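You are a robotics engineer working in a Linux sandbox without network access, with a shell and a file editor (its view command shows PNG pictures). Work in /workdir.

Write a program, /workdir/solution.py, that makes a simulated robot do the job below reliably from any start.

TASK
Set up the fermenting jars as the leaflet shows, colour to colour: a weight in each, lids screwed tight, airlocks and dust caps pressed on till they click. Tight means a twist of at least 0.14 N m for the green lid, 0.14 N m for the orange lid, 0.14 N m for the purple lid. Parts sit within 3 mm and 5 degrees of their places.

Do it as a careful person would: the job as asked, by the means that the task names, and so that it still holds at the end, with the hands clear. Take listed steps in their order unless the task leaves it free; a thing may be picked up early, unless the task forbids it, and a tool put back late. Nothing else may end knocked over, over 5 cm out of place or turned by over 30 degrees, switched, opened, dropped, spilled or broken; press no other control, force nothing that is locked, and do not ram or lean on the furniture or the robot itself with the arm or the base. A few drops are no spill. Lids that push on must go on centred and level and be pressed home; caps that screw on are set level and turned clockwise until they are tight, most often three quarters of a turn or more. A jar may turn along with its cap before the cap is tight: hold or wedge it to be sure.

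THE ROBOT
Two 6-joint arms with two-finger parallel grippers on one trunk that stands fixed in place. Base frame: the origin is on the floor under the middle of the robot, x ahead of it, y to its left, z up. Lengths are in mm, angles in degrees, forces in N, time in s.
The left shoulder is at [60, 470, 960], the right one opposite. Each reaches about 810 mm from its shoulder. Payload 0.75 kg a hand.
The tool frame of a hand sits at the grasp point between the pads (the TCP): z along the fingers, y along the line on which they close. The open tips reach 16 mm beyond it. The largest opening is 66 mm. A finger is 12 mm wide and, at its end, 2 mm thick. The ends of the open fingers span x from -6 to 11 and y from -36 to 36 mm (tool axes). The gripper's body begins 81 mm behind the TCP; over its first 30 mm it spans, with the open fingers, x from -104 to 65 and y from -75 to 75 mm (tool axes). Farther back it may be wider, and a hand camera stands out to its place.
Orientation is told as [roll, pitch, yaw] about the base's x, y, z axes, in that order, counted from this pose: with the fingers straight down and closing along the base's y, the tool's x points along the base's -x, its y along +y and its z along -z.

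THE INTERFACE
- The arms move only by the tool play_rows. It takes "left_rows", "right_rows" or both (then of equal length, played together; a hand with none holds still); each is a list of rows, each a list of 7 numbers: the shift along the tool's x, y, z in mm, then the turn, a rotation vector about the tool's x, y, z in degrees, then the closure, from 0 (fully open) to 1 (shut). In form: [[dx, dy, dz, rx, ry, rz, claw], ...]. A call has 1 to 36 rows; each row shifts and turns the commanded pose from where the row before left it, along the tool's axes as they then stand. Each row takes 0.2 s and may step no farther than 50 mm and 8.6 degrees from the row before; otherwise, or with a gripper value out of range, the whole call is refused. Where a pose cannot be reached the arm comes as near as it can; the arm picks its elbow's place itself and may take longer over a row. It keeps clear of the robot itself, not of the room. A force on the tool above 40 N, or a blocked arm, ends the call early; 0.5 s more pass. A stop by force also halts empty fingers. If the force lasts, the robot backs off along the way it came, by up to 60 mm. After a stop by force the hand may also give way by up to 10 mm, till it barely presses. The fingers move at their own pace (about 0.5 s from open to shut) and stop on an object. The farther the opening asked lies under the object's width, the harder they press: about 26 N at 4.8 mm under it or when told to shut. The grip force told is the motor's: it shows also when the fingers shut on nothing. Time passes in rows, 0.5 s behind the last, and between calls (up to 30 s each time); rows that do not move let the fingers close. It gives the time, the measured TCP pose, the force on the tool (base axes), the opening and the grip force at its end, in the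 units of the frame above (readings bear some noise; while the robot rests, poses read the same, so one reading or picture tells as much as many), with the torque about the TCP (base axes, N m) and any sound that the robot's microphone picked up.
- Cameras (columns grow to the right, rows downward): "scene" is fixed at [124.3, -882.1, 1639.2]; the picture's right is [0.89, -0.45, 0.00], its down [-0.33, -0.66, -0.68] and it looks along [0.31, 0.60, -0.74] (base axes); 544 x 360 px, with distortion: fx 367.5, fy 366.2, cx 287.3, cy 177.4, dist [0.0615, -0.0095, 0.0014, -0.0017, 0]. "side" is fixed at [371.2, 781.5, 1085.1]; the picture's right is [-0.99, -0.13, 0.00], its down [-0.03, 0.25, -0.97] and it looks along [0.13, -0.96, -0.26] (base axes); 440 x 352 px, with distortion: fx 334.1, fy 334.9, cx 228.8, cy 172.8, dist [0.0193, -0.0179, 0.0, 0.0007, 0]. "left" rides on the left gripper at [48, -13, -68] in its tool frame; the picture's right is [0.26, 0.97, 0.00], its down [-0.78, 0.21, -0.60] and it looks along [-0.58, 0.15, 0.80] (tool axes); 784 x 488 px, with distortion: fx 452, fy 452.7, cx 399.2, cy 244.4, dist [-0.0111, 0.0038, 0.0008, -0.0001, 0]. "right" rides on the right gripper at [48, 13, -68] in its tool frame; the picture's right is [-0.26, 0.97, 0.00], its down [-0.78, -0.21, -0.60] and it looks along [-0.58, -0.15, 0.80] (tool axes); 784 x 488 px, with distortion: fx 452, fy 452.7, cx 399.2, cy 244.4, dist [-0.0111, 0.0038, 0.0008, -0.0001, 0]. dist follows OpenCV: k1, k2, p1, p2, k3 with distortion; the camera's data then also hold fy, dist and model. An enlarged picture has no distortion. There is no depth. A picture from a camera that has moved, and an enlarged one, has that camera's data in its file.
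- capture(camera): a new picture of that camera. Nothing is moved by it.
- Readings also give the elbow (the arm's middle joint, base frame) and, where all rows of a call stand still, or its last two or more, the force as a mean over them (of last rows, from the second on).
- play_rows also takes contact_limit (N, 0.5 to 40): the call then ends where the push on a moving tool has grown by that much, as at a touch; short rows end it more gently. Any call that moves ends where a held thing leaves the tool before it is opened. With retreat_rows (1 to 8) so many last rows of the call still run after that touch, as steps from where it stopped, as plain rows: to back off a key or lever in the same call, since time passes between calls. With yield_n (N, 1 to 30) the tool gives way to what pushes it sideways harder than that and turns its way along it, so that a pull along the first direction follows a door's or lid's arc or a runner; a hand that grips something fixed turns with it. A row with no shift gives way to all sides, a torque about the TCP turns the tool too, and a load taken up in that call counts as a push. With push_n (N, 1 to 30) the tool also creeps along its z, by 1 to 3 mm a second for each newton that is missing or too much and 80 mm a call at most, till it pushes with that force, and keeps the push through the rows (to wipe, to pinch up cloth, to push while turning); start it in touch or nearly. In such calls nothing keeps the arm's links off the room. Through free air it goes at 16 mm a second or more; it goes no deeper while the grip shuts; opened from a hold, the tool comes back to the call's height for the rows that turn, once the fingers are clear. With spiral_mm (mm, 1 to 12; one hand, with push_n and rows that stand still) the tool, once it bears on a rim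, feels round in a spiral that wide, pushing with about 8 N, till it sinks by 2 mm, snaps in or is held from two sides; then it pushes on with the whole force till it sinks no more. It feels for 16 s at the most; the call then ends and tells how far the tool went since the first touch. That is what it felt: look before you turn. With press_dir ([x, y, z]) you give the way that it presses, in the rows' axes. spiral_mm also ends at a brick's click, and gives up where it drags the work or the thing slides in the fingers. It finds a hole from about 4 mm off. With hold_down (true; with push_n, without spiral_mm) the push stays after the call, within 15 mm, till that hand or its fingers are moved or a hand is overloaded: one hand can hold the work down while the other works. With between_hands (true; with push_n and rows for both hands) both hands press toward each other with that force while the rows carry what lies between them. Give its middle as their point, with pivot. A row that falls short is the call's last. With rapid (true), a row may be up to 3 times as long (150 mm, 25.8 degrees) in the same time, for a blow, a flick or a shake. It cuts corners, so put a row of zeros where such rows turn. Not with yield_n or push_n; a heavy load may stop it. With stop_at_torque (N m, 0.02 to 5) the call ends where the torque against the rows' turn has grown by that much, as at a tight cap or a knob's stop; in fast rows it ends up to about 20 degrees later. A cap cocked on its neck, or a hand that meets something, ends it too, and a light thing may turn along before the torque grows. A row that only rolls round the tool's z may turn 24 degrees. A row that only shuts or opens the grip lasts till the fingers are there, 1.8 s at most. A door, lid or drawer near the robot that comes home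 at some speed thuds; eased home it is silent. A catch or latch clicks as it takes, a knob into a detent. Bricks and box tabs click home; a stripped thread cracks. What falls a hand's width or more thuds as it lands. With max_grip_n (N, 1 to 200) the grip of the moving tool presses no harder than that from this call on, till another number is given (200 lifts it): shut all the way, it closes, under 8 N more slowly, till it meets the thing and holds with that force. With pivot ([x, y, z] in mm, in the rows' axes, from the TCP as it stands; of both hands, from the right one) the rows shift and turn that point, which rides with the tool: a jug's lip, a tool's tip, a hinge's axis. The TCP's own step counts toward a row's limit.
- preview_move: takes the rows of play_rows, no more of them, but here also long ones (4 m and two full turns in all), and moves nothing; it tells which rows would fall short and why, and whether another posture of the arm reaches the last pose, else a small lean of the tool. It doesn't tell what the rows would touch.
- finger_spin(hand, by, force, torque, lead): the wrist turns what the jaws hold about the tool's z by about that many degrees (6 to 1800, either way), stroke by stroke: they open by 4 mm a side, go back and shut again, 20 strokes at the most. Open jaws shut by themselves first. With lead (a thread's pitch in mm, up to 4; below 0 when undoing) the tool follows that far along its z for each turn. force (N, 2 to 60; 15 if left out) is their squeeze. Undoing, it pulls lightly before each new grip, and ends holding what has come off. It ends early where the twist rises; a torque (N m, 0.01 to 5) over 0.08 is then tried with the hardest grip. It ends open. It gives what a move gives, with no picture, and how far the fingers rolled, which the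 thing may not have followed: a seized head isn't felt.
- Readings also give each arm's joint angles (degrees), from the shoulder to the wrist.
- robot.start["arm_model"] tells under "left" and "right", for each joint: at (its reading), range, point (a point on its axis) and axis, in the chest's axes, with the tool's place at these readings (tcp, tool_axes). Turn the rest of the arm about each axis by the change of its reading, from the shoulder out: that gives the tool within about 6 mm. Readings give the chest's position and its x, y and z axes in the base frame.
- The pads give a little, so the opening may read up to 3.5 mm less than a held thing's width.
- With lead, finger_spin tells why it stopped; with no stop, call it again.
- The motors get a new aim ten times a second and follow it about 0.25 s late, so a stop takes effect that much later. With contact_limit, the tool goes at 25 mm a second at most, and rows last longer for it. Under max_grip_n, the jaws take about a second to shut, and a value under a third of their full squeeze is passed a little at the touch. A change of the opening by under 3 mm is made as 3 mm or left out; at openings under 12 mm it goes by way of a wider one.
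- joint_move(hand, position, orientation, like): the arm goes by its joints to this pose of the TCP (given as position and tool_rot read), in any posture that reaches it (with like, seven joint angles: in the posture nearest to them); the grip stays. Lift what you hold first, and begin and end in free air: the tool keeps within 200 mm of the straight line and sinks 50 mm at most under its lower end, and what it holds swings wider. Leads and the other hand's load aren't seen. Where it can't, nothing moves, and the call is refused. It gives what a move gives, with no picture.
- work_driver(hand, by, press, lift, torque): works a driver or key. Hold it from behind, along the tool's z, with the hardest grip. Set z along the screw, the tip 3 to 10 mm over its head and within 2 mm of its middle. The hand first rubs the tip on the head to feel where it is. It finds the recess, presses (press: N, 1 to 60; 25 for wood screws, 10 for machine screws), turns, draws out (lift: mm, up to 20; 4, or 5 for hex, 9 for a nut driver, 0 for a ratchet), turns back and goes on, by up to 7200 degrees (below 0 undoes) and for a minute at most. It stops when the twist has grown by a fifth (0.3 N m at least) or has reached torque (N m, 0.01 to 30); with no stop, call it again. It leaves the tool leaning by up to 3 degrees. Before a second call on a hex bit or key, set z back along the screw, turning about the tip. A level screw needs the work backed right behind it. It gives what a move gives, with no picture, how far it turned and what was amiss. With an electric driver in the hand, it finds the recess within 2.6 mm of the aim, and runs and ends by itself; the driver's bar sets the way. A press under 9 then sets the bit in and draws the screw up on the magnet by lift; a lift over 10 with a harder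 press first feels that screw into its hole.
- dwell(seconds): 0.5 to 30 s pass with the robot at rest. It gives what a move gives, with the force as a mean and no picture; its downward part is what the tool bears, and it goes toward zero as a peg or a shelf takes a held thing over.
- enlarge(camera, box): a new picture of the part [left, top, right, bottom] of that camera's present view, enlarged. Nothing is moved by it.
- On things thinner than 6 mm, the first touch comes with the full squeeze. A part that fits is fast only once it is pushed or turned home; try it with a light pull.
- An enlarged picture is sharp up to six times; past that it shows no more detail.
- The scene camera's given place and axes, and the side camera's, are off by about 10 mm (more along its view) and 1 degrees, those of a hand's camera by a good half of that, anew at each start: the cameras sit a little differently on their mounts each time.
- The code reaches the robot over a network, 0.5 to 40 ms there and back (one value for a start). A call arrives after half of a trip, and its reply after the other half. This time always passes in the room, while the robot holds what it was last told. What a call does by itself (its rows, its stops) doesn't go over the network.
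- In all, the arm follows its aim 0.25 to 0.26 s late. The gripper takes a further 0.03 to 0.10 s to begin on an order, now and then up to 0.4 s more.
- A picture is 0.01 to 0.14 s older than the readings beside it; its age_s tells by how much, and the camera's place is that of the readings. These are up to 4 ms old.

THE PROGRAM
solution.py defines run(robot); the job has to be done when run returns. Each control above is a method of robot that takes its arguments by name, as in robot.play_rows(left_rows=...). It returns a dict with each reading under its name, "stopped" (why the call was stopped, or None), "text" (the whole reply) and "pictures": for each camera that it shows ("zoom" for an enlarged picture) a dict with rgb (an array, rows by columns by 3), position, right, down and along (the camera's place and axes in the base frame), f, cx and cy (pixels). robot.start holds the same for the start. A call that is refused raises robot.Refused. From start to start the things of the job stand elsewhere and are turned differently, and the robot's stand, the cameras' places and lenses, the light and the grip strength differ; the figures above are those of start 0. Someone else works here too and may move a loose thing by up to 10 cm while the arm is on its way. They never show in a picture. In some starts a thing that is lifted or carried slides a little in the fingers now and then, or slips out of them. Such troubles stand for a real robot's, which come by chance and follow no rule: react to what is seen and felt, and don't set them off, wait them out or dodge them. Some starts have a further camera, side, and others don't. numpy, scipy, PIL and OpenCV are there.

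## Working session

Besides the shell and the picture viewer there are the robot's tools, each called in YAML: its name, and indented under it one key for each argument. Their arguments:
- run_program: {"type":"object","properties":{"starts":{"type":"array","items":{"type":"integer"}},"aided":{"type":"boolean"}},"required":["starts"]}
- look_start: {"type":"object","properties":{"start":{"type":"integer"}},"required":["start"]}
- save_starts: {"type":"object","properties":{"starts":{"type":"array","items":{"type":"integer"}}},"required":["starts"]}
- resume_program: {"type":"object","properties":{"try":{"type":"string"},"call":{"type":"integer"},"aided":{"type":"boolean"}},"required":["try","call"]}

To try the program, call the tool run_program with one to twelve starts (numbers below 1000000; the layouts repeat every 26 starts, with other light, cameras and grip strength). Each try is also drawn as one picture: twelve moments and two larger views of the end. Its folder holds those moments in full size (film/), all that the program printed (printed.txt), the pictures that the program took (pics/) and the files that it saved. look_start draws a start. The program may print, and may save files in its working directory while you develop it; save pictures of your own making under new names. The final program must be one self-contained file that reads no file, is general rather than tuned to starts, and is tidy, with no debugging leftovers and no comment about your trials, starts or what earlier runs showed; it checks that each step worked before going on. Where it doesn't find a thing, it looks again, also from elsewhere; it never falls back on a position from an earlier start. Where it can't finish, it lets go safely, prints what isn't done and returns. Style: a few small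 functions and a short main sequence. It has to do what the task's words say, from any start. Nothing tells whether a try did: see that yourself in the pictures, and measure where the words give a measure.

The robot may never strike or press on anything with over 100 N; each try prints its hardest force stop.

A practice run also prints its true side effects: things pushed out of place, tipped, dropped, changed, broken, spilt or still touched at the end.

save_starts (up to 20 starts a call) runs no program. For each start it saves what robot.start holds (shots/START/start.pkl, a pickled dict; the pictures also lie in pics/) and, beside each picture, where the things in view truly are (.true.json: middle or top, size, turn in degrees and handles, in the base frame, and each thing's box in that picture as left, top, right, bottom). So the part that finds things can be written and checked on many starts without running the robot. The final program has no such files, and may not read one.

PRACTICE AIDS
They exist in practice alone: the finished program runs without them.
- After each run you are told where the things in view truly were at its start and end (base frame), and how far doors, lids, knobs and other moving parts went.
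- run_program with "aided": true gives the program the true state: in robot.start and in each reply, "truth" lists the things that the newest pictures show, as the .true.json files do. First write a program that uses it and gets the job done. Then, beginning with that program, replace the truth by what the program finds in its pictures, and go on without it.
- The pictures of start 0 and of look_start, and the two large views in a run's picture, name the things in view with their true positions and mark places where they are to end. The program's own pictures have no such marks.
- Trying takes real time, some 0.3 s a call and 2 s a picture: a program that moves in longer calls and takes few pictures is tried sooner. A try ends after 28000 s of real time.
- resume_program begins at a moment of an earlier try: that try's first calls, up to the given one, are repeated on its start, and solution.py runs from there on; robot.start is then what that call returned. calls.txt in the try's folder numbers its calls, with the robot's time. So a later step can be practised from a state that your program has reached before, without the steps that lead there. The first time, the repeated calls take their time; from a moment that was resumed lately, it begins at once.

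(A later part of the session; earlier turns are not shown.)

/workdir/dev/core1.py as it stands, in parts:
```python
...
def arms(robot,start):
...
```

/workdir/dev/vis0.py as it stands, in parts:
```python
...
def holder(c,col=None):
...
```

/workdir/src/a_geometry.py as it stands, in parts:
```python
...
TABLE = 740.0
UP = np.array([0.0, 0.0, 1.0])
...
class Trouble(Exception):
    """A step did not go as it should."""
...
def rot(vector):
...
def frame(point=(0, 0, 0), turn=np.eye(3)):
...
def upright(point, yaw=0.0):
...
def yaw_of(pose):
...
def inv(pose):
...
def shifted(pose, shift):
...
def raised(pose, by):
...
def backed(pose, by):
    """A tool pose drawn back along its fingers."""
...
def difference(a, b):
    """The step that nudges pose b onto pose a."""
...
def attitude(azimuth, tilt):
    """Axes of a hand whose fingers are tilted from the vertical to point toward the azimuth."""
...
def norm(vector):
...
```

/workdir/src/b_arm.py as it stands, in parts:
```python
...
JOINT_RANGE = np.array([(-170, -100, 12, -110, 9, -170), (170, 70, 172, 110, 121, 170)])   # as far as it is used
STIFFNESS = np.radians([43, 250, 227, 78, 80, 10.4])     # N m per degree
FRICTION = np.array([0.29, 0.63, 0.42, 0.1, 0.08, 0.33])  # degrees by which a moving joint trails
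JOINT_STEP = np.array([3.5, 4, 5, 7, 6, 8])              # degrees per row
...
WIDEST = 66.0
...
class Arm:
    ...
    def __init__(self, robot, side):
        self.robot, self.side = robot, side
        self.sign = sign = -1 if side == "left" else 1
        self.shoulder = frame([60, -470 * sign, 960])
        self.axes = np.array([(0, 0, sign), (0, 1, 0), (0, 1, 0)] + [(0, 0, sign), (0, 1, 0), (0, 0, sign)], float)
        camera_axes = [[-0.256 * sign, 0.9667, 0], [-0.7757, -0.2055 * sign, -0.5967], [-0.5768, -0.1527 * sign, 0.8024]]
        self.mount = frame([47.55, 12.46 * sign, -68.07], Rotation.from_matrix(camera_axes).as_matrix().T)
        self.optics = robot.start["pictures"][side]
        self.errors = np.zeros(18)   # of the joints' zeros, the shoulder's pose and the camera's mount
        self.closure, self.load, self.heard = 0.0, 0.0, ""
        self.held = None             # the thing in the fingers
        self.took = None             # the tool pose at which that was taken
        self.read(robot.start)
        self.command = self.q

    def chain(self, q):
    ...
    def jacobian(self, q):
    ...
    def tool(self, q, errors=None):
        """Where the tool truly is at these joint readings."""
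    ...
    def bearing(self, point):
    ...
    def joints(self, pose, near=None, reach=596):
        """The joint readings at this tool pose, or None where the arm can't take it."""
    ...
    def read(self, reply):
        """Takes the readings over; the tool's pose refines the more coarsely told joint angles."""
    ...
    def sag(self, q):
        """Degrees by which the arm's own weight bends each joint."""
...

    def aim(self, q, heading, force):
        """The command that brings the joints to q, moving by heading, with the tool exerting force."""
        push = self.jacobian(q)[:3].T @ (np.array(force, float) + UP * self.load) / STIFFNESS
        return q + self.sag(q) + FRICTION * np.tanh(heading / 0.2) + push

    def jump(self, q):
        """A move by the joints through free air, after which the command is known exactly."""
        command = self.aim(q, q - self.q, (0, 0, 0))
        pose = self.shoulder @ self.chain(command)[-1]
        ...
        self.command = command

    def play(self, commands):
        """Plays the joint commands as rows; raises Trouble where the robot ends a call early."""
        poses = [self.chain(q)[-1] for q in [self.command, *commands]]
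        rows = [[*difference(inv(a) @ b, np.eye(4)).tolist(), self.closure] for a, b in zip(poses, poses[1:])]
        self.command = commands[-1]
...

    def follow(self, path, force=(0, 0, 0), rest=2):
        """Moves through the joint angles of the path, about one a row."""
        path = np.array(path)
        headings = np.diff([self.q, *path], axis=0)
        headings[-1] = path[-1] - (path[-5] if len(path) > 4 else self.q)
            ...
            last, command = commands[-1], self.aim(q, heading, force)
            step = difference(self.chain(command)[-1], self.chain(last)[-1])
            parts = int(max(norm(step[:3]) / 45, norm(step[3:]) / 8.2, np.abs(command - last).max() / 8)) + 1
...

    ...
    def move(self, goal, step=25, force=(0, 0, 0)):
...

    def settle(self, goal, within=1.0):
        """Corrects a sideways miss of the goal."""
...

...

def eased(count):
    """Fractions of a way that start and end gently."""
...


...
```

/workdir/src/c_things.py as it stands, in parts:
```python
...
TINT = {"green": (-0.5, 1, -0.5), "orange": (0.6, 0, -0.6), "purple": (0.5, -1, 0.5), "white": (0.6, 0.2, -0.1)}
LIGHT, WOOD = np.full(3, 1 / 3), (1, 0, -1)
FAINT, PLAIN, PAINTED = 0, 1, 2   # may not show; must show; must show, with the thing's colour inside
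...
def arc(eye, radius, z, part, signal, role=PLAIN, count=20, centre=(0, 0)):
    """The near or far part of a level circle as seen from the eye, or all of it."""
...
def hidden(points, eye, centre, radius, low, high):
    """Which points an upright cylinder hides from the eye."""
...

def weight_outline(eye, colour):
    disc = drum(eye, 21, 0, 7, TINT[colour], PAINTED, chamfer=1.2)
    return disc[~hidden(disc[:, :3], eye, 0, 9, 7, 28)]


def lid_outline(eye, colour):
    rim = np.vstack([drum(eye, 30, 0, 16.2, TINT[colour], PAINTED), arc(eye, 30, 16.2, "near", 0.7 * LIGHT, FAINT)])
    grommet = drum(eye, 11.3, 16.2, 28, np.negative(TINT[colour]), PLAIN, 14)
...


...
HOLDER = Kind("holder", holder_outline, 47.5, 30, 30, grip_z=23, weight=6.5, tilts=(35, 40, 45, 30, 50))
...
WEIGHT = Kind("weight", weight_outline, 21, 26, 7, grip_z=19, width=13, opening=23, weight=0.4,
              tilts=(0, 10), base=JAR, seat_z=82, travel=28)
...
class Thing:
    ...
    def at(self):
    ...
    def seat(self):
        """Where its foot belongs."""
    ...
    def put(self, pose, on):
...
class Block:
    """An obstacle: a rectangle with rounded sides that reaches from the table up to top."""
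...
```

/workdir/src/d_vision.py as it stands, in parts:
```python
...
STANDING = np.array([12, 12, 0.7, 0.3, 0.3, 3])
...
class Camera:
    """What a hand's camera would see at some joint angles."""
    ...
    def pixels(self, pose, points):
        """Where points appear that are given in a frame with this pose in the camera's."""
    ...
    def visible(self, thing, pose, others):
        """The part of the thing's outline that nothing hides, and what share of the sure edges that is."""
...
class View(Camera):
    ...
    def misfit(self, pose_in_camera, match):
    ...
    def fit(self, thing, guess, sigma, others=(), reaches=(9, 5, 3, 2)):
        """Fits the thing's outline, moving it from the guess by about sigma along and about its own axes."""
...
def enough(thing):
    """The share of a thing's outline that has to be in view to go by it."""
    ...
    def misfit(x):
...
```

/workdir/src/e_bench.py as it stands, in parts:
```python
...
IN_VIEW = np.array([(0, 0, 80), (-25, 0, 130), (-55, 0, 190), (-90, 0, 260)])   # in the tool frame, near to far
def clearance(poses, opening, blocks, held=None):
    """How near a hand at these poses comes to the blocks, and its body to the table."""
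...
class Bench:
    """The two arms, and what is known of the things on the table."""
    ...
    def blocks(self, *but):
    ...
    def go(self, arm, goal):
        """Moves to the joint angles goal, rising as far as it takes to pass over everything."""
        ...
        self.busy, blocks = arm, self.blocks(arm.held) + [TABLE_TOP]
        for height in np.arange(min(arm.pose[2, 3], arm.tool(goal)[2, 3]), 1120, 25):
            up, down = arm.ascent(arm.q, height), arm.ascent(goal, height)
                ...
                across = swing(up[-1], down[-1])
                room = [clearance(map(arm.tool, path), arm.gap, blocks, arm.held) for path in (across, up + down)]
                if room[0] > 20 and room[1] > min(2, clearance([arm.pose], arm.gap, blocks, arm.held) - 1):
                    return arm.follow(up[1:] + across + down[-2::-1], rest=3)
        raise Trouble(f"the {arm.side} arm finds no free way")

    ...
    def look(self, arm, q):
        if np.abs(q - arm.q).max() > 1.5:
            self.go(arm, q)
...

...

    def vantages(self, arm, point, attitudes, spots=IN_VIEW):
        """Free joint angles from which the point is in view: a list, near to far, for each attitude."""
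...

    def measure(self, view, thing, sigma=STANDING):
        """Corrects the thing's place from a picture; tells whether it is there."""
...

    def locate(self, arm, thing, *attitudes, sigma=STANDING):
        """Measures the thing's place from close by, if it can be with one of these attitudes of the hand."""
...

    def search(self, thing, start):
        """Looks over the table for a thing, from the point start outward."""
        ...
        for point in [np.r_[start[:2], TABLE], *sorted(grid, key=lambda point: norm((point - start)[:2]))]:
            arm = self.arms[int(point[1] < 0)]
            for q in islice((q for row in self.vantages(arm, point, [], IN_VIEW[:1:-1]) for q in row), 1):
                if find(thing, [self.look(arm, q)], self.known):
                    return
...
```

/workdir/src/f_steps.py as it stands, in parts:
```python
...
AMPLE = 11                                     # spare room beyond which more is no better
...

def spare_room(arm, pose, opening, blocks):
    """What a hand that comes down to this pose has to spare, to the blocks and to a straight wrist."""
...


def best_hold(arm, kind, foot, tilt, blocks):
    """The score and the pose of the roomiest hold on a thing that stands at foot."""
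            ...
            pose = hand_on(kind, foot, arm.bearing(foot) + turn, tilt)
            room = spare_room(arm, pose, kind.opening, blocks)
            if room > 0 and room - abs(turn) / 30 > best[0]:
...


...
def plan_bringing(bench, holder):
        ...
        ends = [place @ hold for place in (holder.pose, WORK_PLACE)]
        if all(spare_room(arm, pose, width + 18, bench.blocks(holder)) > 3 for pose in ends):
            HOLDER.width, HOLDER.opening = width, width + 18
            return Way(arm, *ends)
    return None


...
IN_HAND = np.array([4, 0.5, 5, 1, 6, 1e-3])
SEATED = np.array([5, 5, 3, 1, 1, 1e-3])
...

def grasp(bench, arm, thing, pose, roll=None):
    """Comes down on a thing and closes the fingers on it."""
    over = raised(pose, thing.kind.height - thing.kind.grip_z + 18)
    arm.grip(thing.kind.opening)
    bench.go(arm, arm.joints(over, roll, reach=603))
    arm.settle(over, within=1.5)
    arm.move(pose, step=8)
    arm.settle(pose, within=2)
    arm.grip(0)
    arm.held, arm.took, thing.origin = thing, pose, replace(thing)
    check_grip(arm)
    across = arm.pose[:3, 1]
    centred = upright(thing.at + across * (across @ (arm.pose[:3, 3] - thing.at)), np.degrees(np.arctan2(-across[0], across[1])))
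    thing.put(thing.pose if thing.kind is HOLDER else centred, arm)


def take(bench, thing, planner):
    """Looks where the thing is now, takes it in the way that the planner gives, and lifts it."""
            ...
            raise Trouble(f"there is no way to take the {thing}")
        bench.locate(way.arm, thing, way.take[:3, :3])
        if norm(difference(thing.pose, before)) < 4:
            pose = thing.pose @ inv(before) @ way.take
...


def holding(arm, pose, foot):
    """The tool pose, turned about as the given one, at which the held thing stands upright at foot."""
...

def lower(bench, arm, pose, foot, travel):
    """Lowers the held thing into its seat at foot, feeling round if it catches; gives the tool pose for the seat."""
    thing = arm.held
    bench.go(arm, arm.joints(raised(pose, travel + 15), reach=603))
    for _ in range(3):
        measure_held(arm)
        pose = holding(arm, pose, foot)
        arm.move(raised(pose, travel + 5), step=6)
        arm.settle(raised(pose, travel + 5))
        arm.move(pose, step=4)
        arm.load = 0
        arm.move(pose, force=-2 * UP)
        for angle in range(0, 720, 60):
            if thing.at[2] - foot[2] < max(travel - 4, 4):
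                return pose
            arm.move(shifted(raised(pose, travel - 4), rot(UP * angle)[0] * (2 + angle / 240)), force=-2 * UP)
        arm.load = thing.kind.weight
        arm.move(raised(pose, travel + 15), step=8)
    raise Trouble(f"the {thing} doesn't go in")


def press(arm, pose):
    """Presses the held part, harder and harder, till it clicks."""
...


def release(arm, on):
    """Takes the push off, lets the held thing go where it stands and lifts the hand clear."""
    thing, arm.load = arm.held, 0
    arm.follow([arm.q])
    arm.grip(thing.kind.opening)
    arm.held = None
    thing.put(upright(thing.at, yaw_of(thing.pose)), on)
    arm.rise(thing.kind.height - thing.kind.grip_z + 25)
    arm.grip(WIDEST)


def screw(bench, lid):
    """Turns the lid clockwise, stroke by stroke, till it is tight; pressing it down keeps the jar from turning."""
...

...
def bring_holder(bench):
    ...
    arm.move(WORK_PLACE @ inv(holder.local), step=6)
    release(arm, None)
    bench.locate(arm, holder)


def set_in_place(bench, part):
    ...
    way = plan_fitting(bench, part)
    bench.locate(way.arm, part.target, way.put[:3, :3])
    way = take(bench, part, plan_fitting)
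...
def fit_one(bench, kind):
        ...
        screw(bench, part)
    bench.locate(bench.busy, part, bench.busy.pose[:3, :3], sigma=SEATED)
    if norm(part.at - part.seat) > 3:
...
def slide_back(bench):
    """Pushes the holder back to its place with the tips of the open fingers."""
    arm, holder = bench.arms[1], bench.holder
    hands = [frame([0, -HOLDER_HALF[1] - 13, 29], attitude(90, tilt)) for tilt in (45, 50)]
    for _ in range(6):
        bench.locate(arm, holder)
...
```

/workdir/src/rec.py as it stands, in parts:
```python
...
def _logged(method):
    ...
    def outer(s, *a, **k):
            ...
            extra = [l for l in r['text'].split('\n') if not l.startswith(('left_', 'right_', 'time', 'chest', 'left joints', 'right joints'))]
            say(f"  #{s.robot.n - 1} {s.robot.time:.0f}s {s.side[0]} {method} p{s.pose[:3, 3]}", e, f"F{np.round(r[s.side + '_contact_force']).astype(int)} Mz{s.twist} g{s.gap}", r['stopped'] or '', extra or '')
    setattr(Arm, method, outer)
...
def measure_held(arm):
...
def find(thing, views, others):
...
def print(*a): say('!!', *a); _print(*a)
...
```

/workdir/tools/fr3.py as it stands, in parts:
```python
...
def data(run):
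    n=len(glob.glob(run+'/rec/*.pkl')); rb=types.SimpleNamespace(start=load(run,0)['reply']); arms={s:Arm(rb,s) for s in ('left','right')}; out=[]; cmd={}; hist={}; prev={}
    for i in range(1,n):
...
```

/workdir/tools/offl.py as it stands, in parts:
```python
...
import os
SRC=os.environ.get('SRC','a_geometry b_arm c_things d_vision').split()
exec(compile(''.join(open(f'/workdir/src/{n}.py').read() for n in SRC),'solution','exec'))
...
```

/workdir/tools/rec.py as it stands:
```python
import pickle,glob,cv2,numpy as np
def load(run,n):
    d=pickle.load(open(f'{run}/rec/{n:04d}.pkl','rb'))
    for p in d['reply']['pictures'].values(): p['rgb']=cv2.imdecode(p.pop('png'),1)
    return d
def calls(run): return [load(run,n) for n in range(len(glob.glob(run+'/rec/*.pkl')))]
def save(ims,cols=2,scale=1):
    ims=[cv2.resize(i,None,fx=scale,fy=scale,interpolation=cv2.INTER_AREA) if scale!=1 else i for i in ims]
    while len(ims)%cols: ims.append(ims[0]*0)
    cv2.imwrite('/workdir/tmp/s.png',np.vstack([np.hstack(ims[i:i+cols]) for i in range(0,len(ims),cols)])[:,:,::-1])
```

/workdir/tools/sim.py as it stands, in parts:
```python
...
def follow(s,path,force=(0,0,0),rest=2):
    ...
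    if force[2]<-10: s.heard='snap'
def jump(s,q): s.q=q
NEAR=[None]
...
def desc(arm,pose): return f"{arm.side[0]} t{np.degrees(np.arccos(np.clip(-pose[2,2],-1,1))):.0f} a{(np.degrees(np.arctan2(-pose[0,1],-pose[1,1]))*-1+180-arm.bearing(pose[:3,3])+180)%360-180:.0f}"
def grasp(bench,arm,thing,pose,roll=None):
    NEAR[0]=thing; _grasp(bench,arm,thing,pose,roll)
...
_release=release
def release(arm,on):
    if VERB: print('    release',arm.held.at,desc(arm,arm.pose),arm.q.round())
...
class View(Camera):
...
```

```bash
cd /workdir && ls runs/020_start12/rec | head -20; ls runs/020_start12/rec | wc -l; sed -i "s#n=len(glob.glob(run+'/rec/\*.pkl'))#n=len(glob.glob(run+'/rec/0*.pkl'))#" tools/fr3.py tools/offl.py; sed -i "s#/rec/\*.pkl#/rec/0*.pkl#" tools/rec.py; python3 tools/fr3.py
cat > tools/fr4.py <<'EOF'
import pickle,numpy as np
np.set_printoptions(precision=2,suppress=True,linewidth=200)
D=pickle.load(open('tmp/fr.pkl','rb'))
F0=np.array([0.29, 0.63, 0.42, 0.1, 0.08, 0.33])
ALL=[]
for run,M in D.items():
    for side in ('left','right'):
        R=[];S=[]
        for m in M:
            if m['side']!=side or m['closure']>0.6 or (run.endswith('12') and (84<=m['n']<=90 or 106<=m['n']<=117 or 129<=m['n']<=138)): continue
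            res=m['Q'][-1]-m['q']-m['sag']
            q=m['q0'].copy(); s=np.zeros(6)
            for c in m['Q']-m['sag']*0: pass
            # direction: play operator with wide band
            q=m['q0']+m['sag']
            for c in m['Q']:
                qq=np.clip(q,c-F0,c+F0); s=np.where(qq!=q,np.sign(qq-q),s); q=qq
            edge=np.abs(np.abs(m['Q'][-1]-q)-F0)<0.03
            s=s*edge*(np.abs(m['q']-m['q0'])>0.5)
            R.append(res);S.append(s); ALL.append((run,side,res,s,m))
        R=np.array(R);S=np.array(S)
        f=[np.nanmean(np.where(S[:,j]!=0,R[:,j]*S[:,j],np.nan)) for j in range(6)]
        print(run[5:],side,len(R),np.array(f))
pickle.dump(ALL,open('tmp/fr2.pkl','wb'))
R=np.array([a[2] for a in ALL]);S=np.array([a[3] for a in ALL]);G=np.array([a[4]['sag'] for a in ALL]);J=np.array([a[4]['J'] for a in ALL])
E=np.zeros_like(R)
for j in range(6):
    k=S[:,j]!=0; A=np.c_[S[k,j],np.ones(k.sum()),G[k,j],S[k,j]*abs(G[k,j])]; x=np.linalg.lstsq(A,R[k,j],rcond=None)[0]; E[k,j]=R[k,j]-A@x
    print(j+1,k.sum(),x,'sd',E[k,j].std(),'sagrange',G[:,j].min(),G[:,j].max())
k=(S[:,[0,1,2,4,5]]!=0).all(1); print(k.sum()); print(np.corrcoef(E[k].T)); C=np.einsum('nij,nj->ni',J[k],E[k]); print(C.std(0))
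EOF
python3 tools/fr4.py 2>&1 | grep -v Warn
```

```text
0000.pkl
0001.pkl
0002.pkl
0003.pkl
0004.pkl
0005.pkl
0006.pkl
0007.pkl
0008.pkl
0009.pkl
0010.pkl
0011.pkl
0012.pkl
0013.pkl
0014.pkl
0015.pkl
0016.pkl
0017.pkl
0018.pkl
0019.pkl
175
{'runs/017_start0': 21, 'runs/017_start10': 17, 'runs/017_start16': 21, 'runs/017_start2': 17, 'runs/017_start21': 17, 'runs/017_start29': 17, 'runs/017_start38': 17, 'runs/017_start45': 17, 'runs/018_start0': 18, 'runs/018_start10': 18, 'runs/018_start14': 18, 'runs/018_start31': 18, 'runs/018_start44': 18, 'runs/018_start59': 18, 'runs/020_start12': 120}
017_start0 left 6 [0.28 0.57 0.49 0.13 0.17 0.29]
017_start0 right 8 [ 0.35  0.65  0.3   0.14 -0.1   0.46]
017_start10 left 5 [0.28 0.53 0.37 0.06 0.15 0.22]
017_start10 right 6 [0.37 0.68 0.53 0.17 0.19 0.39]
017_start16 left 6 [0.33 0.55 0.31 0.11 0.12 0.4 ]
017_start16 right 8 [0.26 0.62 0.42 0.06 0.07 0.27]
017_start2 left 5 [0.28 0.58 0.36 0.08 0.04 0.07]
017_start2 right 6 [ 0.27  0.65  0.54  0.15 -0.04  0.38]
017_start21 left 5 [0.33 0.65 0.48 0.04 0.08 0.4 ]
017_start21 right 6 [0.38 0.53 0.42 0.08 0.11 0.39]
017_start29 left 5 [0.22 0.77 0.49 0.16 0.17 0.32]
017_start29 right 6 [0.23 0.64 0.4  0.07 0.14 0.33]
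017_start38 left 5 [0.29 0.77 0.62 0.24 0.09 0.37]
017_start38 right 6 [0.42 0.62 0.51 0.11 0.05 0.38]
017_start45 left 5 [0.31 0.58 0.31 0.23 0.12 0.17]
017_start45 right 6 [0.26 0.53 0.38 0.13 0.14 0.3 ]
018_start0 left 9 [0.26 0.68 0.43 0.14 0.09 0.4 ]
018_start0 right 9 [0.2  0.64 0.33 0.07 0.1  0.23]
018_start10 left 9 [0.38 0.78 0.55 0.16 0.12 0.44]
018_start10 right 9 [0.37 0.75 0.63 0.15 0.15 0.4 ]
018_start14 left 9 [0.27 0.71 0.44 0.09 0.02 0.37]
018_start14 right 9 [0.29 0.7  0.55 0.17 0.05 0.41]
018_start31 left 9 [0.34 0.79 0.44 0.08 0.02 0.37]
018_start31 right 9 [0.2  0.63 0.38 0.11 0.18 0.24]
018_start44 left 9 [0.27 0.78 0.56 0.15 0.2  0.46]
018_start44 right 9 [0.32 0.73 0.4  0.07 0.22 0.32]
018_start59 left 9 [0.33 0.65 0.36 0.06 0.11 0.38]
018_start59 right 9 [0.24 0.57 0.24 0.15 0.09 0.28]
020_start12 left 43 [0.28 0.74 0.34 0.08 0.05 0.29]
020_start12 right 36 [0.25 0.67 0.5  0.08 0.04 0.3 ]
1 233 [ 0.29 -0.02  0.    0.  ] sd 0.13363251320021932 sagrange 0.0 0.0
2 243 [ 0.23 -0.04  0.02  0.44] sd 0.19062993102848216 sagrange -1.4990112455240467 -0.4315211983407899
3 250 [ 0.62 -0.17 -0.3  -0.35] sd 0.31098310260732154 sagrange -0.6496523016011769 -0.37766904375603755
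4 224 [ 0.09 -0.    0.59  0.09] sd 0.16807353983884005 sagrange -0.1504142280202006 0.2196671309379661
5 256 [ 0.11 -0.    0.11 -0.32] sd 0.2333349100943973 sagrange -0.2701095300773718 0.15303155996308979
6 244 [  0.35   0.01 -66.69 -31.77] sd 0.2037067870404174 sagrange -0.006461545104892967 0.010464971964550217
206
[[ 1.    0.    0.01 -0.33  0.    0.45]
 [ 0.    1.   -0.86  0.09  0.65  0.12]
 [ 0.01 -0.86  1.   -0.04 -0.79 -0.08]
 [-0.33  0.09 -0.04  1.   -0.01 -0.37]
 [ 0.    0.65 -0.79 -0.01  1.    0.09]
 [ 0.45  0.12 -0.08 -0.37  0.09  1.  ]]
[0.82 0.81 0.7  0.13 0.15 0.17]
```

```bash
cd /workdir && cat > tools/fr5.py <<'EOF'
import pickle,numpy as np
from scipy.optimize import least_squares
np.set_printoptions(precision=3,suppress=True,linewidth=200)
ALL=pickle.load(open('tmp/fr2.pkl','rb'))
keys=sorted({(a[0],a[1]) for a in ALL}); 
R=np.array([a[2] for a in ALL]);S=np.array([a[3] for a in ALL]);G=np.array([a[4]['sag'] for a in ALL]);J=np.array([a[4]['J'] for a in ALL]);K=np.array([keys.index(a[:2]) for a in ALL])
W=[]
for j,s in zip(J,S):
    Ji=np.linalg.inv(j); C=Ji@np.diag([.75]*3+[.15]*3)**2@Ji.T+np.diag(np.where(s==0,np.array([.2,.5,.3,.07,.07,.2])**2,0.01**2))
    W.append(np.linalg.inv(np.linalg.cholesky(C)))
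W=np.array(W)
def res(x,scale):
    F=x[:6]+x[6:12]*np.abs(G); k=1+x[18:][K][:,None]*scale
    return np.r_[np.einsum('nij,nj->ni',W,R-S*F*k-x[12:18]*G).ravel(),x[18:]/0.2,(x[6:12]-0.4)/0.3,x[12:18]/0.2]
for scale in (0,1):
    r=least_squares(res,np.r_[.29,.23,.2,.1,.08,.33,[.4]*6,np.zeros(6+len(keys))],args=(scale,),loss='soft_l1',f_scale=2)
    print(r.cost,len(R)*6,'F0',r.x[:6],'mu',r.x[6:12],'sag',r.x[12:18]); print(r.x[18:].reshape(-1,2).T)
EOF
python3 tools/fr5.py
```

```text
747.4178411063817 1686 F0 [0.281 0.211 0.27  0.096 0.053 0.327] mu [0.4   0.459 0.273 0.152 0.383 0.392] sag [ 0.     0.056  0.012  0.18  -0.028 -0.001]
[[0. 0. 0. 0. 0. 0. 0. 0. 0. 0. 0. 0. 0. 0. 0.]
 [0. 0. 0. 0. 0. 0. 0. 0. 0. 0. 0. 0. 0. 0. 0.]]
734.5986817748961 1686 F0 [0.285 0.191 0.247 0.096 0.055 0.333] mu [0.4   0.49  0.33  0.144 0.341 0.393] sag [ 0.     0.056  0.013  0.188 -0.026 -0.002]
[[-0.049 -0.016  0.009 -0.084  0.03   0.004  0.092  0.003 -0.072 -0.004 -0.066  0.076 -0.035 -0.056 -0.04 ]
 [ 0.075  0.025 -0.036  0.063  0.06   0.036  0.077 -0.029 -0.055  0.056 -0.032 -0.081  0.04  -0.048 -0.039]]
```

```bash
cd /workdir && for d in runs/018_*; do echo $d $(stat -c '%y' $d/rec/0000.pkl | cut -c12-19) $(ls -t $d/rec/*.pkl | head -1 | xargs stat -c '%y' | cut -c12-19) $(tail -1 $d/calls.txt | cut -c1-80); done; nproc
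cat >> tools/offl.py <<'EOF'
def scene(run,n):
    """view, things and arms as they were at capture n (needs SRC with e_bench)"""
    rb=types.SimpleNamespace(start=load(run,0)['reply']); b=Bench(rb); c=load(run,n); d=c['state']
    al=[b.holder]+b.parts+b.arms; ob=lambda i:None if i is None else al[i]
    for t,(l,on,done) in zip(al,d['things']): t.local,t.on,t.done=l,ob(on),done
    for a,v in zip(b.arms,d['arms']): vars(a).update(v); a.held=ob(v['held'])
    b.fixtures=[Block(*f) for f in d['fix']]; b.holder_place=d['place']
    arm=b.arms[c['args']['camera']=='right']; v=View(arm,c['reply']['pictures'][arm.side]['rgb']); v.raw=c['reply']['pictures'][arm.side]['rgb']; v.truth=c['reply'].get('truth'); v.G=d['G']
    return b,arm,v
def show_fit(v,thing,m,zoom=2,size=(392,244)):
    im=cv2.resize(v.raw,None,fx=zoom,fy=zoom,interpolation=cv2.INTER_CUBIC)
    if m.points is None: return cv2.resize(v.raw,size)
    P=v.pixels(inv(v.pose)@m.pose,m.points); bad=np.abs(v.misfit(inv(v.pose)@m.pose,m))>1.3
    for p,e,w,b in zip(P,m.pixels,m.weights,bad):
        cv2.circle(im,tuple(np.int32((p+.5)*zoom*16-8)),22,(255,0,0) if b else (0,0,255) if w<=.1 else (0,200,0),-1,cv2.LINE_AA,4)
    lo,hi=P.min(0),P.max(0); c=(lo+hi)/2*zoom; r=max((hi-lo)[0]/size[0],(hi-lo)[1]/size[1])*zoom*1.3
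    im=cv2.warpAffine(im,np.array([[1/r,0,size[0]/2-c[0]/r],[0,1/r,size[1]/2-c[1]/r]]),size,flags=cv2.INTER_AREA)
    cv2.putText(im,f'{thing.colour} {thing.kind.name} q{m.quality:.2f}',(5,14),0,0.45,(255,255,0),1); return im
EOF
sed -i "s/'a_geometry b_arm c_things d_vision'/'a_geometry b_arm c_things d_vision e_bench f_steps'/" tools/offl.py
cat > tmp/w.py <<'EOF'
import sys; sys.path.insert(0,'/workdir/tools')
from offl import *
ims=[];ms=[]
for n in (38,40,42,54):
    b,arm,v=scene('runs/020_start12',n); t=[p for p in b.parts if p.kind is WEIGHT][2]
    m=v.fit(t,t.pose,STANDING if n<54 else IN_HAND,b.known); ims.append(show_fit(v,t,m)); ms.append(cv2.resize(np.dstack([np.uint8(v.paint['white'])*255]*3)//2+v.raw//2,(392,244)))
save(ims+ms,4)
EOF
rm -f tmp/s.png; python3 tmp/w.py
```

```text
runs/018_start0 12:04:23 12:06:09 36 73.2 s play_rows
runs/018_start10 12:04:23 12:06:08 36 72.8 s play_rows
runs/018_start14 12:04:23 12:06:05 36 74.0 s play_rows
runs/018_start31 12:05:06 12:06:32 36 74.3 s play_rows
runs/018_start44 12:04:23 12:06:08 36 75.1 s play_rows
runs/018_start59 12:05:10 12:06:35 36 74.5 s play_rows
2
```

View /workdir/tmp/s.png

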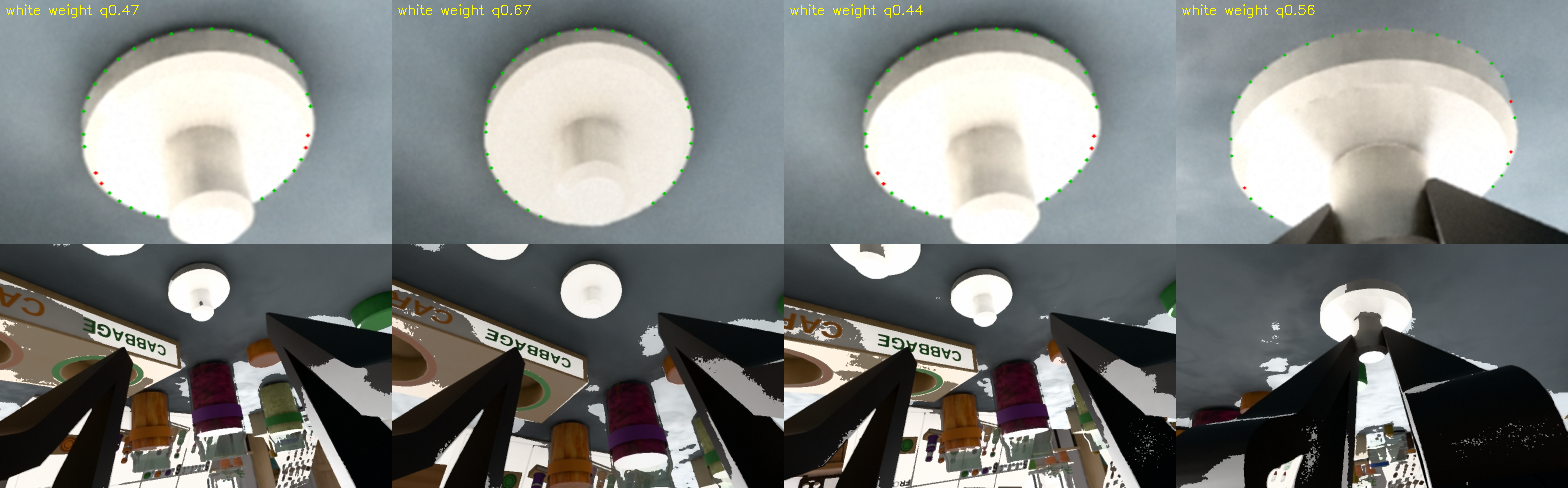

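```bash
cd /workdir
python3 - <<'EOF'
import re
def sub(f,a,b,cnt=1):
    s=open(f'/workdir/src/{f}.py').read(); assert s.count(a)>=1,(f,a); open(f'/workdir/src/{f}.py','w').write(s.replace(a,b,cnt))
def between(f,a,b,new):
    s=open(f'/workdir/src/{f}.py').read(); i=s.index(a); j=s.index(b,i) if b else len(s); open(f'/workdir/src/{f}.py','w').write(s[:i]+new+s[j:])
B='b_arm'
sub(B,"STIFFNESS = np.radians([43, 250, 227, 78, 80, 10.4])     # N m per degree\nFRICTION = np.array([0.29, 0.63, 0.42, 0.1, 0.08, 0.33])  # degrees by which a moving joint trails",
"STIFFNESS = np.radians([43, 238, 227, 78, 80, 10.4])     # N m per degree\nFRICTION = np.array([28, 20, 19, 8, 5, 33]) / 100        # degrees by which a moving joint trails\nGEAR_LOSS = 0.45                                         # and what it trails more for each degree that it is bent")
sub(B,'self.closure, self.load, self.heard = 0.0, 0.0, ""','self.opening, self.load, self.heard = WIDEST, 0.0, ""')
between(B,"    def aim(","    def jump(",'''    def aim(self, q, heading, force):
        """The command that brings the joints to q, moving the way of heading's signs, with the tool exerting force."""
        bend = self.sag(q) + self.jacobian(q)[:3].T @ (np.array(force, float) + UP * self.load) / STIFFNESS
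        return q + bend + np.sign(heading) * (FRICTION + GEAR_LOSS * np.abs(bend))

''')
sub(B,"self.aim(q, q - self.q, (0, 0, 0))","self.aim(q, np.round(q - self.q), (0, 0, 0))")
sub(B,"self.closure] for a, b in zip(poses, poses[1:])]","1 - self.opening / WIDEST] for a, b in zip(poses, poses[1:])]")
between(B,"        path = np.array(path)\n        headings","            step = difference(self.chain(command)",'''        commands, reached, heading = [self.command], self.q, np.zeros(6)
        for q in path:
            moves = np.abs(q - reached) > 0.08
            heading, reached = np.where(moves, q - reached, heading), np.where(moves, q, reached)
            last, command = commands[-1], self.aim(q, heading, force)
''')
between(B,"    def settle(","def eased",'''    def settle(self, goal, axes=np.eye(3)[:2], within=1.2):
        """Corrects a miss of the goal along these axes."""
        for _ in range(3):
            if norm(axes @ (self.pose - goal)[:3, 3]) > within:
                self.move(goal)

    def grip(self, opening):
        self.opening = opening
        self.play([self.command] * 3)


''')
C='c_things'
between(C,"def weight_outline","def lid_outline",'''def weight_outline(eye, colour):
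    disc = np.vstack([arc(eye, 21, 6.5, "far", TINT[colour], PAINTED), arc(eye, 21, 0, "near", TINT[colour]),
                      arc(eye, 21, 6.5, "near", 0.5 * LIGHT, FAINT, 10)])
    return disc[~hidden(disc[:, :3], eye, 0, 9, 7, 28)]


''')
E='e_bench'
sub(E,"room = [clearance(map(arm.tool, path), arm.gap, blocks, arm.held) for path in (across, up + down)]\n                if room[0] > 20 and room[1] > min(2, clearance([arm.pose], arm.gap, blocks, arm.held) - 1):",
"if room(across) > 20 and room(up + down) > min(2, room([arm.q]) - 1):")
sub(E,"        for height in np.arange(","        room = lambda path: clearance(map(arm.tool, path), max(arm.gap, arm.opening), blocks, arm.held)\n        for height in np.arange(")
sub(E,"return arm.follow(up[1:] + across + down[-2::-1], rest=3)","return arm.follow(up[1:] + across + down[-2::-1])")
sub(E,"if np.abs(q - arm.q).max() > 1.5:","if np.abs(q - arm.q).max() > 1.5 or abs(arm.gap - arm.opening) > 3:")
between(E,"    def vantages(","    def measure(",'''    def vantages(self, arm, point, hand=None, spots=IN_VIEW):
        """Rows of free joint angles, near to far, from which to look at the point; first from this pose of the hand."""
        facing = lambda axes: [frame(point - axes @ spot, axes) for spot in spots]
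        rows = [] if hand is None else [[backed(hand, by) for by in (0, 15, 30, 50)] + facing(hand[:3, :3])]
        rows += [facing(attitude(arm.bearing(point) + turn, tilt)) for turn in (0, -40, 40, -80, 80) for tilt in (15, 0, 30)]
        for row in rows:
            yield (q for q in map(arm.joints, row) if q is not None and clearance([arm.tool(q)], arm.opening, self.blocks()) > 8)

''')
between(E,"    def locate(","    def search(",'''    def locate(self, arm, thing, hand=None, sigma=STANDING):
        """Measures the thing's place from close by, if it can be from this pose of the hand."""
        shows = lambda q: Camera(arm, q, arm.opening).visible(thing, thing.pose, self.known)[1] > enough(thing) + 0.1
        places = (next(filter(shows, row), None) for row in self.vantages(arm, thing.at + UP * thing.kind.paint_z, hand))
        for q in islice((q for q in places if q is not None), 3):
            view = self.look(arm, q)
            if self.measure(view, thing, sigma) or (thing.on is None and find(thing, [view], self.known)):
                return
        if thing.on is not None:
            raise Trouble(f"the {thing} can't be seen in its place")
        self.search(thing, thing.at)

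''')
sub(E,"            arm = self.arms[int(point[1] < 0)]\n","            arm = self.arms[int(point[1] < 0)]\n            arm.opening = WIDEST\n")
sub(E,"self.vantages(arm, point, [], IN_VIEW[:1:-1])","self.vantages(arm, point, spots=IN_VIEW[:1:-1])")
F='f_steps'
between(F,"def spare_room(","def best_hold(",'''def standoff(kind, pose):
    """The pose from which the hand goes straight along its fingers to hold a thing."""
    return backed(pose, min((kind.height - kind.grip_z + 22) / -pose[2, 2], 66))


def spare_room(arm, kind, pose, blocks):
    """What a hand that goes to this pose and lifts from there has to spare, to the blocks and to a straight wrist."""
    q, before = arm.joints(pose), standoff(kind, pose)
    if q is None or arm.joints(raised(pose, 45), reach=599) is None or arm.joints(before) is None:
        return -np.inf
    return min(clearance([pose, (pose + before) / 2, before], kind.opening, blocks) - 5, q[4] - 11, AMPLE)


''')
sub(F,"spare_room(arm, pose, kind.opening, blocks)","spare_room(arm, kind, pose, blocks)")
sub(F,'''        if all(spare_room(arm, pose, width + 18, bench.blocks(holder)) > 3 for pose in ends):
            HOLDER.width, HOLDER.opening = width, width + 18
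''','''        HOLDER.width, HOLDER.opening = width, width + 18
        if all(spare_room(arm, HOLDER, pose, bench.blocks(holder)) > 3 for pose in ends):
''')
between(F,"def grasp(","    arm.held, arm.took, thing.origin",'''def grasp(bench, arm, thing, pose, roll=None):
    """Goes to a thing along the fingers and closes them on it."""
    before = standoff(thing.kind, pose)
    if roll is not None or norm(difference(arm.pose, before)) > 8 or abs(arm.gap - thing.kind.opening) > 3:
        arm.opening = thing.kind.opening
        bench.go(arm, arm.joints(before, roll, reach=603))
    arm.settle(before, pose[:3, 1:2].T, within=1.5)
    arm.move(pose, step=8)
    if norm((arm.pose - pose)[:3, 3]) > 7:
        raise Trouble(f"the fingers are held up on their way to the {thing}")
    arm.settle(pose, np.eye(3), within=2.5)
    arm.grip(0)
''')
sub(F,"        bench.locate(way.arm, thing, way.take[:3, :3])\n        if norm(difference(thing.pose, before)) < 4:","        way.arm.opening = thing.kind.opening\n        bench.locate(way.arm, thing, standoff(thing.kind, way.take))\n        if norm(difference(thing.pose, before)) < 5:")
between(F,"def lower(","def press(",'''def lower(bench, arm, pose, foot, travel):
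    """Lowers the held thing into its seat at foot, trying round about if it catches; gives the tool pose for the seat."""
    thing = arm.held
    bench.go(arm, arm.joints(raised(pose, travel + 12), reach=603))
    for n in range(15):
        if n % 5 == 0:
            measure_held(arm)
            pose = holding(arm, pose, foot)
        aim = shifted(pose, rot(UP * 137.5 * n)[0] * min(n, 1.3 + n / 7))
        arm.move(raised(aim, travel + 4), step=8)
        arm.settle(raised(aim, travel + 4))
        arm.move(raised(aim, max(travel - 9, 0)), step=4)
        if thing.at[2] - foot[2] < max(travel - 5, 4):
            pose, arm.load = frame([*arm.pose[:2, 3], pose[2, 3]], pose[:3, :3]), 0
            arm.move(pose, step=5, force=-UP)
            return pose
        arm.move(raised(aim, travel + 6), step=8)
    raise Trouble(f"the {thing} doesn't go in")


''')
between(F,"def release(","def screw(",'''def release(arm, on):
    """Takes the push off, lets the held thing go where it stands and draws the hand back."""
    thing, arm.load = arm.held, 0
    arm.follow([arm.q], rest=1)
    thing.put(upright(thing.at, yaw_of(thing.pose)), on)
    arm.grip(thing.kind.opening)
    arm.held = None
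    arm.move(standoff(thing.kind, arm.pose), step=12)


''')
sub(F,"    release(arm, None)\n    bench.locate(arm, holder)","    release(arm, None)\n    holder.local[2, 3] = TABLE\n    bench.locate(arm, holder, arm.pose)")
sub(F,"    bench.locate(way.arm, part.target, way.put[:3, :3])","    way.arm.opening = WIDEST\n    bench.locate(way.arm, part.target, standoff(part.kind, way.put))")
sub(F,"bench.locate(bench.busy, part, bench.busy.pose[:3, :3], sigma=SEATED)","bench.locate(bench.busy, part, bench.busy.pose, sigma=SEATED)")
sub(F,"    arm, holder = bench.arms[1], bench.holder\n","    arm, holder = bench.arms[1], bench.holder\n    arm.opening = WIDEST\n")
sub(F,"        release(arm, None)\n    arm.grip(WIDEST)\n","        release(arm, None)\n")
sub('rec',"r[s.side + '_contact_force']).astype(int)} Mz","r[s.side + '_contact_force']).astype(int)[2]} Mz")
EOF
cat tools/sim.py; cat tools/simall.sh
```

```text
# kinematic dry run of the whole program on the true layouts: no robot, no vision
import sys,types,time,pickle,copy; sys.path.insert(0,'/workdir/tools')
import os; os.environ['SRC']='a_geometry b_arm c_things d_vision e_bench f_steps'
exec(open('/workdir/tools/offl.py').read())
from layouts import layout
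START=pickle.load(open('/workdir/shots/0/start.pkl','rb'))
EV=[]; ST=dict(calls=0,rows=0,pics=0); VERB=os.environ.get('V')
def follow(s,path,force=(0,0,0),rest=2):
    assert all(q is not None for q in path); ST['calls']+=1; ST['rows']+=len(path)+rest
    if len(path): s.q=np.array(path[-1])
    s.twist=0.3 if s.q[5]>-100 else 0
    if force[2]<-10: s.heard='snap'
def jump(s,q): s.q=q
NEAR=[None]
def grip(s,o): s.gap=o if o else NEAR[0].kind.width; ST['calls']+=1
Arm.follow,Arm.jump,Arm.grip=follow,jump,grip
_grasp=grasp
def desc(arm,pose): return f"{arm.side[0]} t{np.degrees(np.arccos(np.clip(-pose[2,2],-1,1))):.0f} a{(np.degrees(np.arctan2(-pose[0,1],-pose[1,1]))*-1+180-arm.bearing(pose[:3,3])+180)%360-180:.0f}"
def grasp(bench,arm,thing,pose,roll=None):
    NEAR[0]=thing; _grasp(bench,arm,thing,pose,roll)
    if arm.side!=thing.kind.side: EV.append(f'{thing} by {arm.side}')
    if VERB: print('  grasp',thing,thing.at,desc(arm,pose),arm.q.round())
_release=release
def release(arm,on):
    if VERB: print('    release',arm.held.at,desc(arm,arm.pose),arm.q.round())
    _release(arm,on)
class View(Camera):
    def __init__(s,arm): super().__init__(arm,arm.q,arm.gap); ST['pics']+=1
    def fit(s,thing,guess,sigma,others=(),reaches=None):
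        if VERB: print('     see',thing,round(s.visible(thing,guess,others)[1],2),desc(s.arm,s.arm.pose),round(norm(s.pose[:3,3]-guess[:3,3])))
        return Match(guess,1.)
_park=park
def park(bench,part):
    a=part.at; _park(bench,part); EV.append(f'park {part.colour[0]}{part.kind.name[0]} {norm(part.at-a):.0f}')
def setup(i,jit=None):
    b=Bench(types.SimpleNamespace(start=START)); T=[true_thing(t) for t in layout(i)]
    for th in [b.holder]+b.parts:
        t=next(t for t in T if t.kind is th.kind and (t.colour==th.colour or t.kind is HOLDER)); T.remove(t); th.local=t.local
    for a in b.arms: a.q=a.joints(HOMES[a.side]); a.gap=66
    rack=[t.at for t in b.parts if t.kind is AIRLOCK]; al=rack[2]-rack[1]
    b.fixtures.append(Block(upright(np.mean(rack,0),np.degrees(np.arctan2(al[1],al[0]))),(98,22),0,761)); return b
def dry(i):
    b=setup(i); EV.clear(); ST.update(calls=0,rows=0,pics=0); t0=time.time(); place=b.holder.pose; w='?'
    try:
        w='clear'; clear_work_place(b)
        w='bring'; bring_holder(b); EV.append(f'holder w{HOLDER.width} {b.busy.side}')
        for p in b.parts: w=f'fit {p}'; fit_one(b,p.kind)
        w='slide'; slide_back(b); b.withdraw(); res='ok'
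    except Exception as e:
        res=f'FAIL {w}: {e!r}'
        if VERB: raise
    print(i,res,f'{time.time()-t0:.0f}s',ST,EV,flush=True)
if __name__=='__main__':
    for i in (map(int,sys.argv[1:]) if sys.argv[1:] else range(26)): dry(i)
cd /workdir; (python3 tools/sim.py $(seq 0 12) > tmp/a.txt 2>&1 &  python3 tools/sim.py $(seq 13 25) > tmp/b.txt 2>&1; wait); cat tmp/a.txt tmp/b.txt
```

```bash
cd /workdir && python3 - <<'EOF'
s=open('tools/sim.py').read()
s=s.replace("    if len(path): s.q=np.array(path[-1])\n","    if len(path): s.q=np.array(path[-1])\n    if s.opening: s.gap=s.opening\n")
s=s.replace("def grip(s,o): s.gap=o if o else NEAR[0].kind.width;","def grip(s,o): s.opening=o; s.gap=o if o else NEAR[0].kind.width;")
open('tools/sim.py','w').write(s)
EOF
V=1 python3 tools/sim.py 12 2>&1 | cut -c1-150 | tail -100; time tools/simall.sh | cut -c1-200
```

```text
     see purple jar 0.75 l t40 a-22 197
  grasp purple jar [563. 155. 740.] l t40 a-20 [ 26.  38.  90.  47.  22. -65.]
     see purple jar 0.72 l t40 a0 138
    release [ 368.01 -175.    746.  ] l t40 a0 [64. 60. 44.  0. 36.  0.]
     see purple jar 0.71 l t40 a0 204
     see holder 0.47 l t35 a0 230
     see orange jar 0.74 l t35 a0 253
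  grasp orange jar [684. 148. 740.] l t35 a0 [27. 60. 43.  0. 42.  0.]
     see orange jar 0.58 l t35 a0 143
    release [368.01 -80.   746.  ] l t35 a0 [61. 43. 76. -0. 26.  0.]
     see orange jar 0.88 l t35 a0 208
     see holder 0.42 l t35 a-20 296
     see green jar 0.74 l t35 a33 200
  grasp green jar [548. 317. 740.] l t35 a30 [ 26.  28. 105. -51.  27.  81.]
     see green jar 0.72 l t35 a-20 143
    release [368.01  15.   746.  ] l t35 a-20 [ 51.  31.  98.  39.  23. -58.]
     see green jar 0.7 l t35 a-22 208
     see green jar 0.87 l t10 a0 214
     see weight for the green jar 0.9 l t10 a-61 134
  grasp weight for the green jar [474.  34. 740.] l t10 a-60 [ 43.  63.  42.   9.  71. -66.]
     see weight for the green jar 0.68 l t10 a0 107
    release [368.01  14.99 828.  ] l t10 a0 [56. 38. 72. -0. 59. -0.]
     see weight for the green jar 0.9 l t10 a0 134
     see orange jar 1.0 r t0 a0 214
     see weight for the orange jar 0.88 r t0 a120 135
  grasp weight for the orange jar [467. -37. 740.] r t0 a120 [  47.   67.   34.    0.   80. -120.]
     see weight for the orange jar 0.57 r t0 a0 109
    release [368.01 -80.   828.  ] r t0 a0 [52. 35. 78.  0. 67.  0.]
     see weight for the orange jar 0.88 r t0 a-0 135
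     see purple jar 0.8 r t0 a0 214
     see weight for the purple jar 0.88 r t0 a0 135
  grasp weight for the purple jar [ 496. -106.  740.] r t0 a-0 [40. 58. 52. -0. 70.  0.]
     see weight for the purple jar 0.57 r t0 a-0 109
    release [ 368.01 -175.    828.  ] r t0 a0 [44. 23. 99. -0. 58.  0.]
     see weight for the purple jar 0.88 r t0 a-0 135
     see green jar 0.78 r t0 a0 271
     see green lid 1.0 r t0 a0 137
  grasp green lid [ 484. -400.  740.] r t0 a0 [  9.  35. 101.  -0.  45.   0.]
     see green lid 0.88 r t0 a0 101
    release [368.01  15.   843.  ] r t0 a0 [58. 53. 42. -0. 84.  0.]
  grasp green lid [368.01  15.   843.  ] r t0 a165 [  58.   53.   42.    0.   84. -165.]
    release [368.01  15.01 843.  ] r t0 a45 [ 58.  53.  42.   0.  84. -45.]
     see green lid 1.0 r t0 a45 137
     see orange jar 1.0 r t0 a-0 337
     see orange lid 1.0 r t0 a-0 137
  grasp orange lid [ 630. -310.  740.] r t0 a-0 [16. 67. 36.  0. 78.  0.]
     see orange lid 0.88 r t0 a-0 101
    release [368.01 -80.   843.  ] r t0 a0 [52. 34. 77. -0. 68.  0.]
  grasp orange lid [368.01 -80.   843.  ] r t0 a165 [  52.   34.   77.    0.   68. -165.]
    release [368.01 -79.99 843.  ] r t0 a45 [ 52.  34.  77.   0.  68. -45.]
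     see orange lid 1.0 r t0 a45 137
     see purple jar 0.78 r t0 a0 271
     see purple lid 1.0 r t0 a0 137
  grasp purple lid [ 523. -281.  740.] r t0 a0 [22. 45. 80. -0. 55.  0.]
     see purple lid 0.88 r t0 a-0 101
    release [ 368.01 -175.    843.  ] r t0 a0 [44. 22. 98.  0. 59.  0.]
  grasp purple lid [ 368.01 -175.    843.  ] r t0 a165 [  44.   22.   98.    0.   59. -165.]
    release [ 368.01 -175.    843.  ] r t0 a45 [ 44.  22.  98.   0.  59. -45.]
     see purple lid 1.0 r t0 a45 137
     see green lid 0.95 r t54 a-22 161
     see green airlock 1.0 r t54 a-22 164
  grasp green airlock [ 739. -333.  746.] r t54 a-20 [ 18.  55.  66. -71.  22.  86.]
     see green airlock 0.62 r t54 a-20 112
    release [368.01  15.01 857.  ] r t54 a-20 [ 66.  24. 102. -81.  23.  97.]
     see green airlock 1.0 r t54 a-22 164
     see orange lid 0.66 r t25 a0 188
     see orange airlock 1.0 r t25 a0 176
  grasp orange airlock [ 730. -397.  746.] r t25 a0 [ 6. 62. 41. -0. 52.  0.]
     see orange airlock 1.0 r t25 a0 121
    release [368.01 -79.99 857.  ] r t25 a0 [ 52.  17. 101.  -0.  37.   0.]
     see orange airlock 1.0 r t25 a-0 176
     see purple lid 0.87 r t40 a-23 164
     see purple airlock 0.78 r t40 a0 178
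  grasp purple airlock [ 748. -268.  746.] r t40 a0 [16. 64. 43.  0. 33.  0.]
     see purple airlock 1.0 r t40 a-20 113
    release [ 368.01 -174.99  857.  ] r t40 a-20 [ 53.   3. 128. -56.  22.  77.]
     see purple airlock 0.78 r t40 a-23 178
     see purple airlock 1.0 l t45 a12 221
     see purple dust cap 1.0 l t45 a-32 133
  grasp purple dust cap [458. 222. 740.] l t45 a-30 [  20.   35.  120.  110.   30. -146.]
     see purple dust cap 0.85 l t45 a10 96
    release [ 368.01 -175.    916.  ] l t45 a10 [ 67.  51.  44. -13.  41.  19.]
     see purple dust cap 1.0 l t45 a11 133
     see orange airlock 1.0 l t20 a0 173
     see orange dust cap 1.0 l t20 a0 127
  grasp orange dust cap [489. 163. 740.] l t20 a0 [36. 39. 94. -0. 27. -0.]
     see orange dust cap 0.85 l t20 a0 100
    release [368.01 -80.   916.  ] l t20 a0 [61. 47. 43.  0. 70.  0.]
     see orange dust cap 1.0 l t20 a0 127
     see green airlock 1.0 l t20 a0 173
     see green dust cap 1.0 l t20 a-31 127
  grasp green dust cap [382. 179. 740.] l t20 a-30 [ 37.  29. 115.  32.  22. -64.]
     see green dust cap 0.85 l t20 a0 100
    release [368.01  15.01 916.  ] l t20 a0 [56. 27. 78. -0. 55.  0.]
     see green dust cap 1.0 l t20 a0 127
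     see holder 0.48 r t15 a-45 236
     see holder 0.4 r t15 a-44 236
     see holder 0.46 r t15 a0 380
     see holder 0.42 r t15 a-0 303
12 ok 15s {'calls': 287, 'rows': 2365, 'pics': 66} ['holder w16 right', 'weight for the green jar by left']bash: tools/simall.sh: Permission denied

real	0m0.007s
user	0m0.004s
sys	0m0.003s
```

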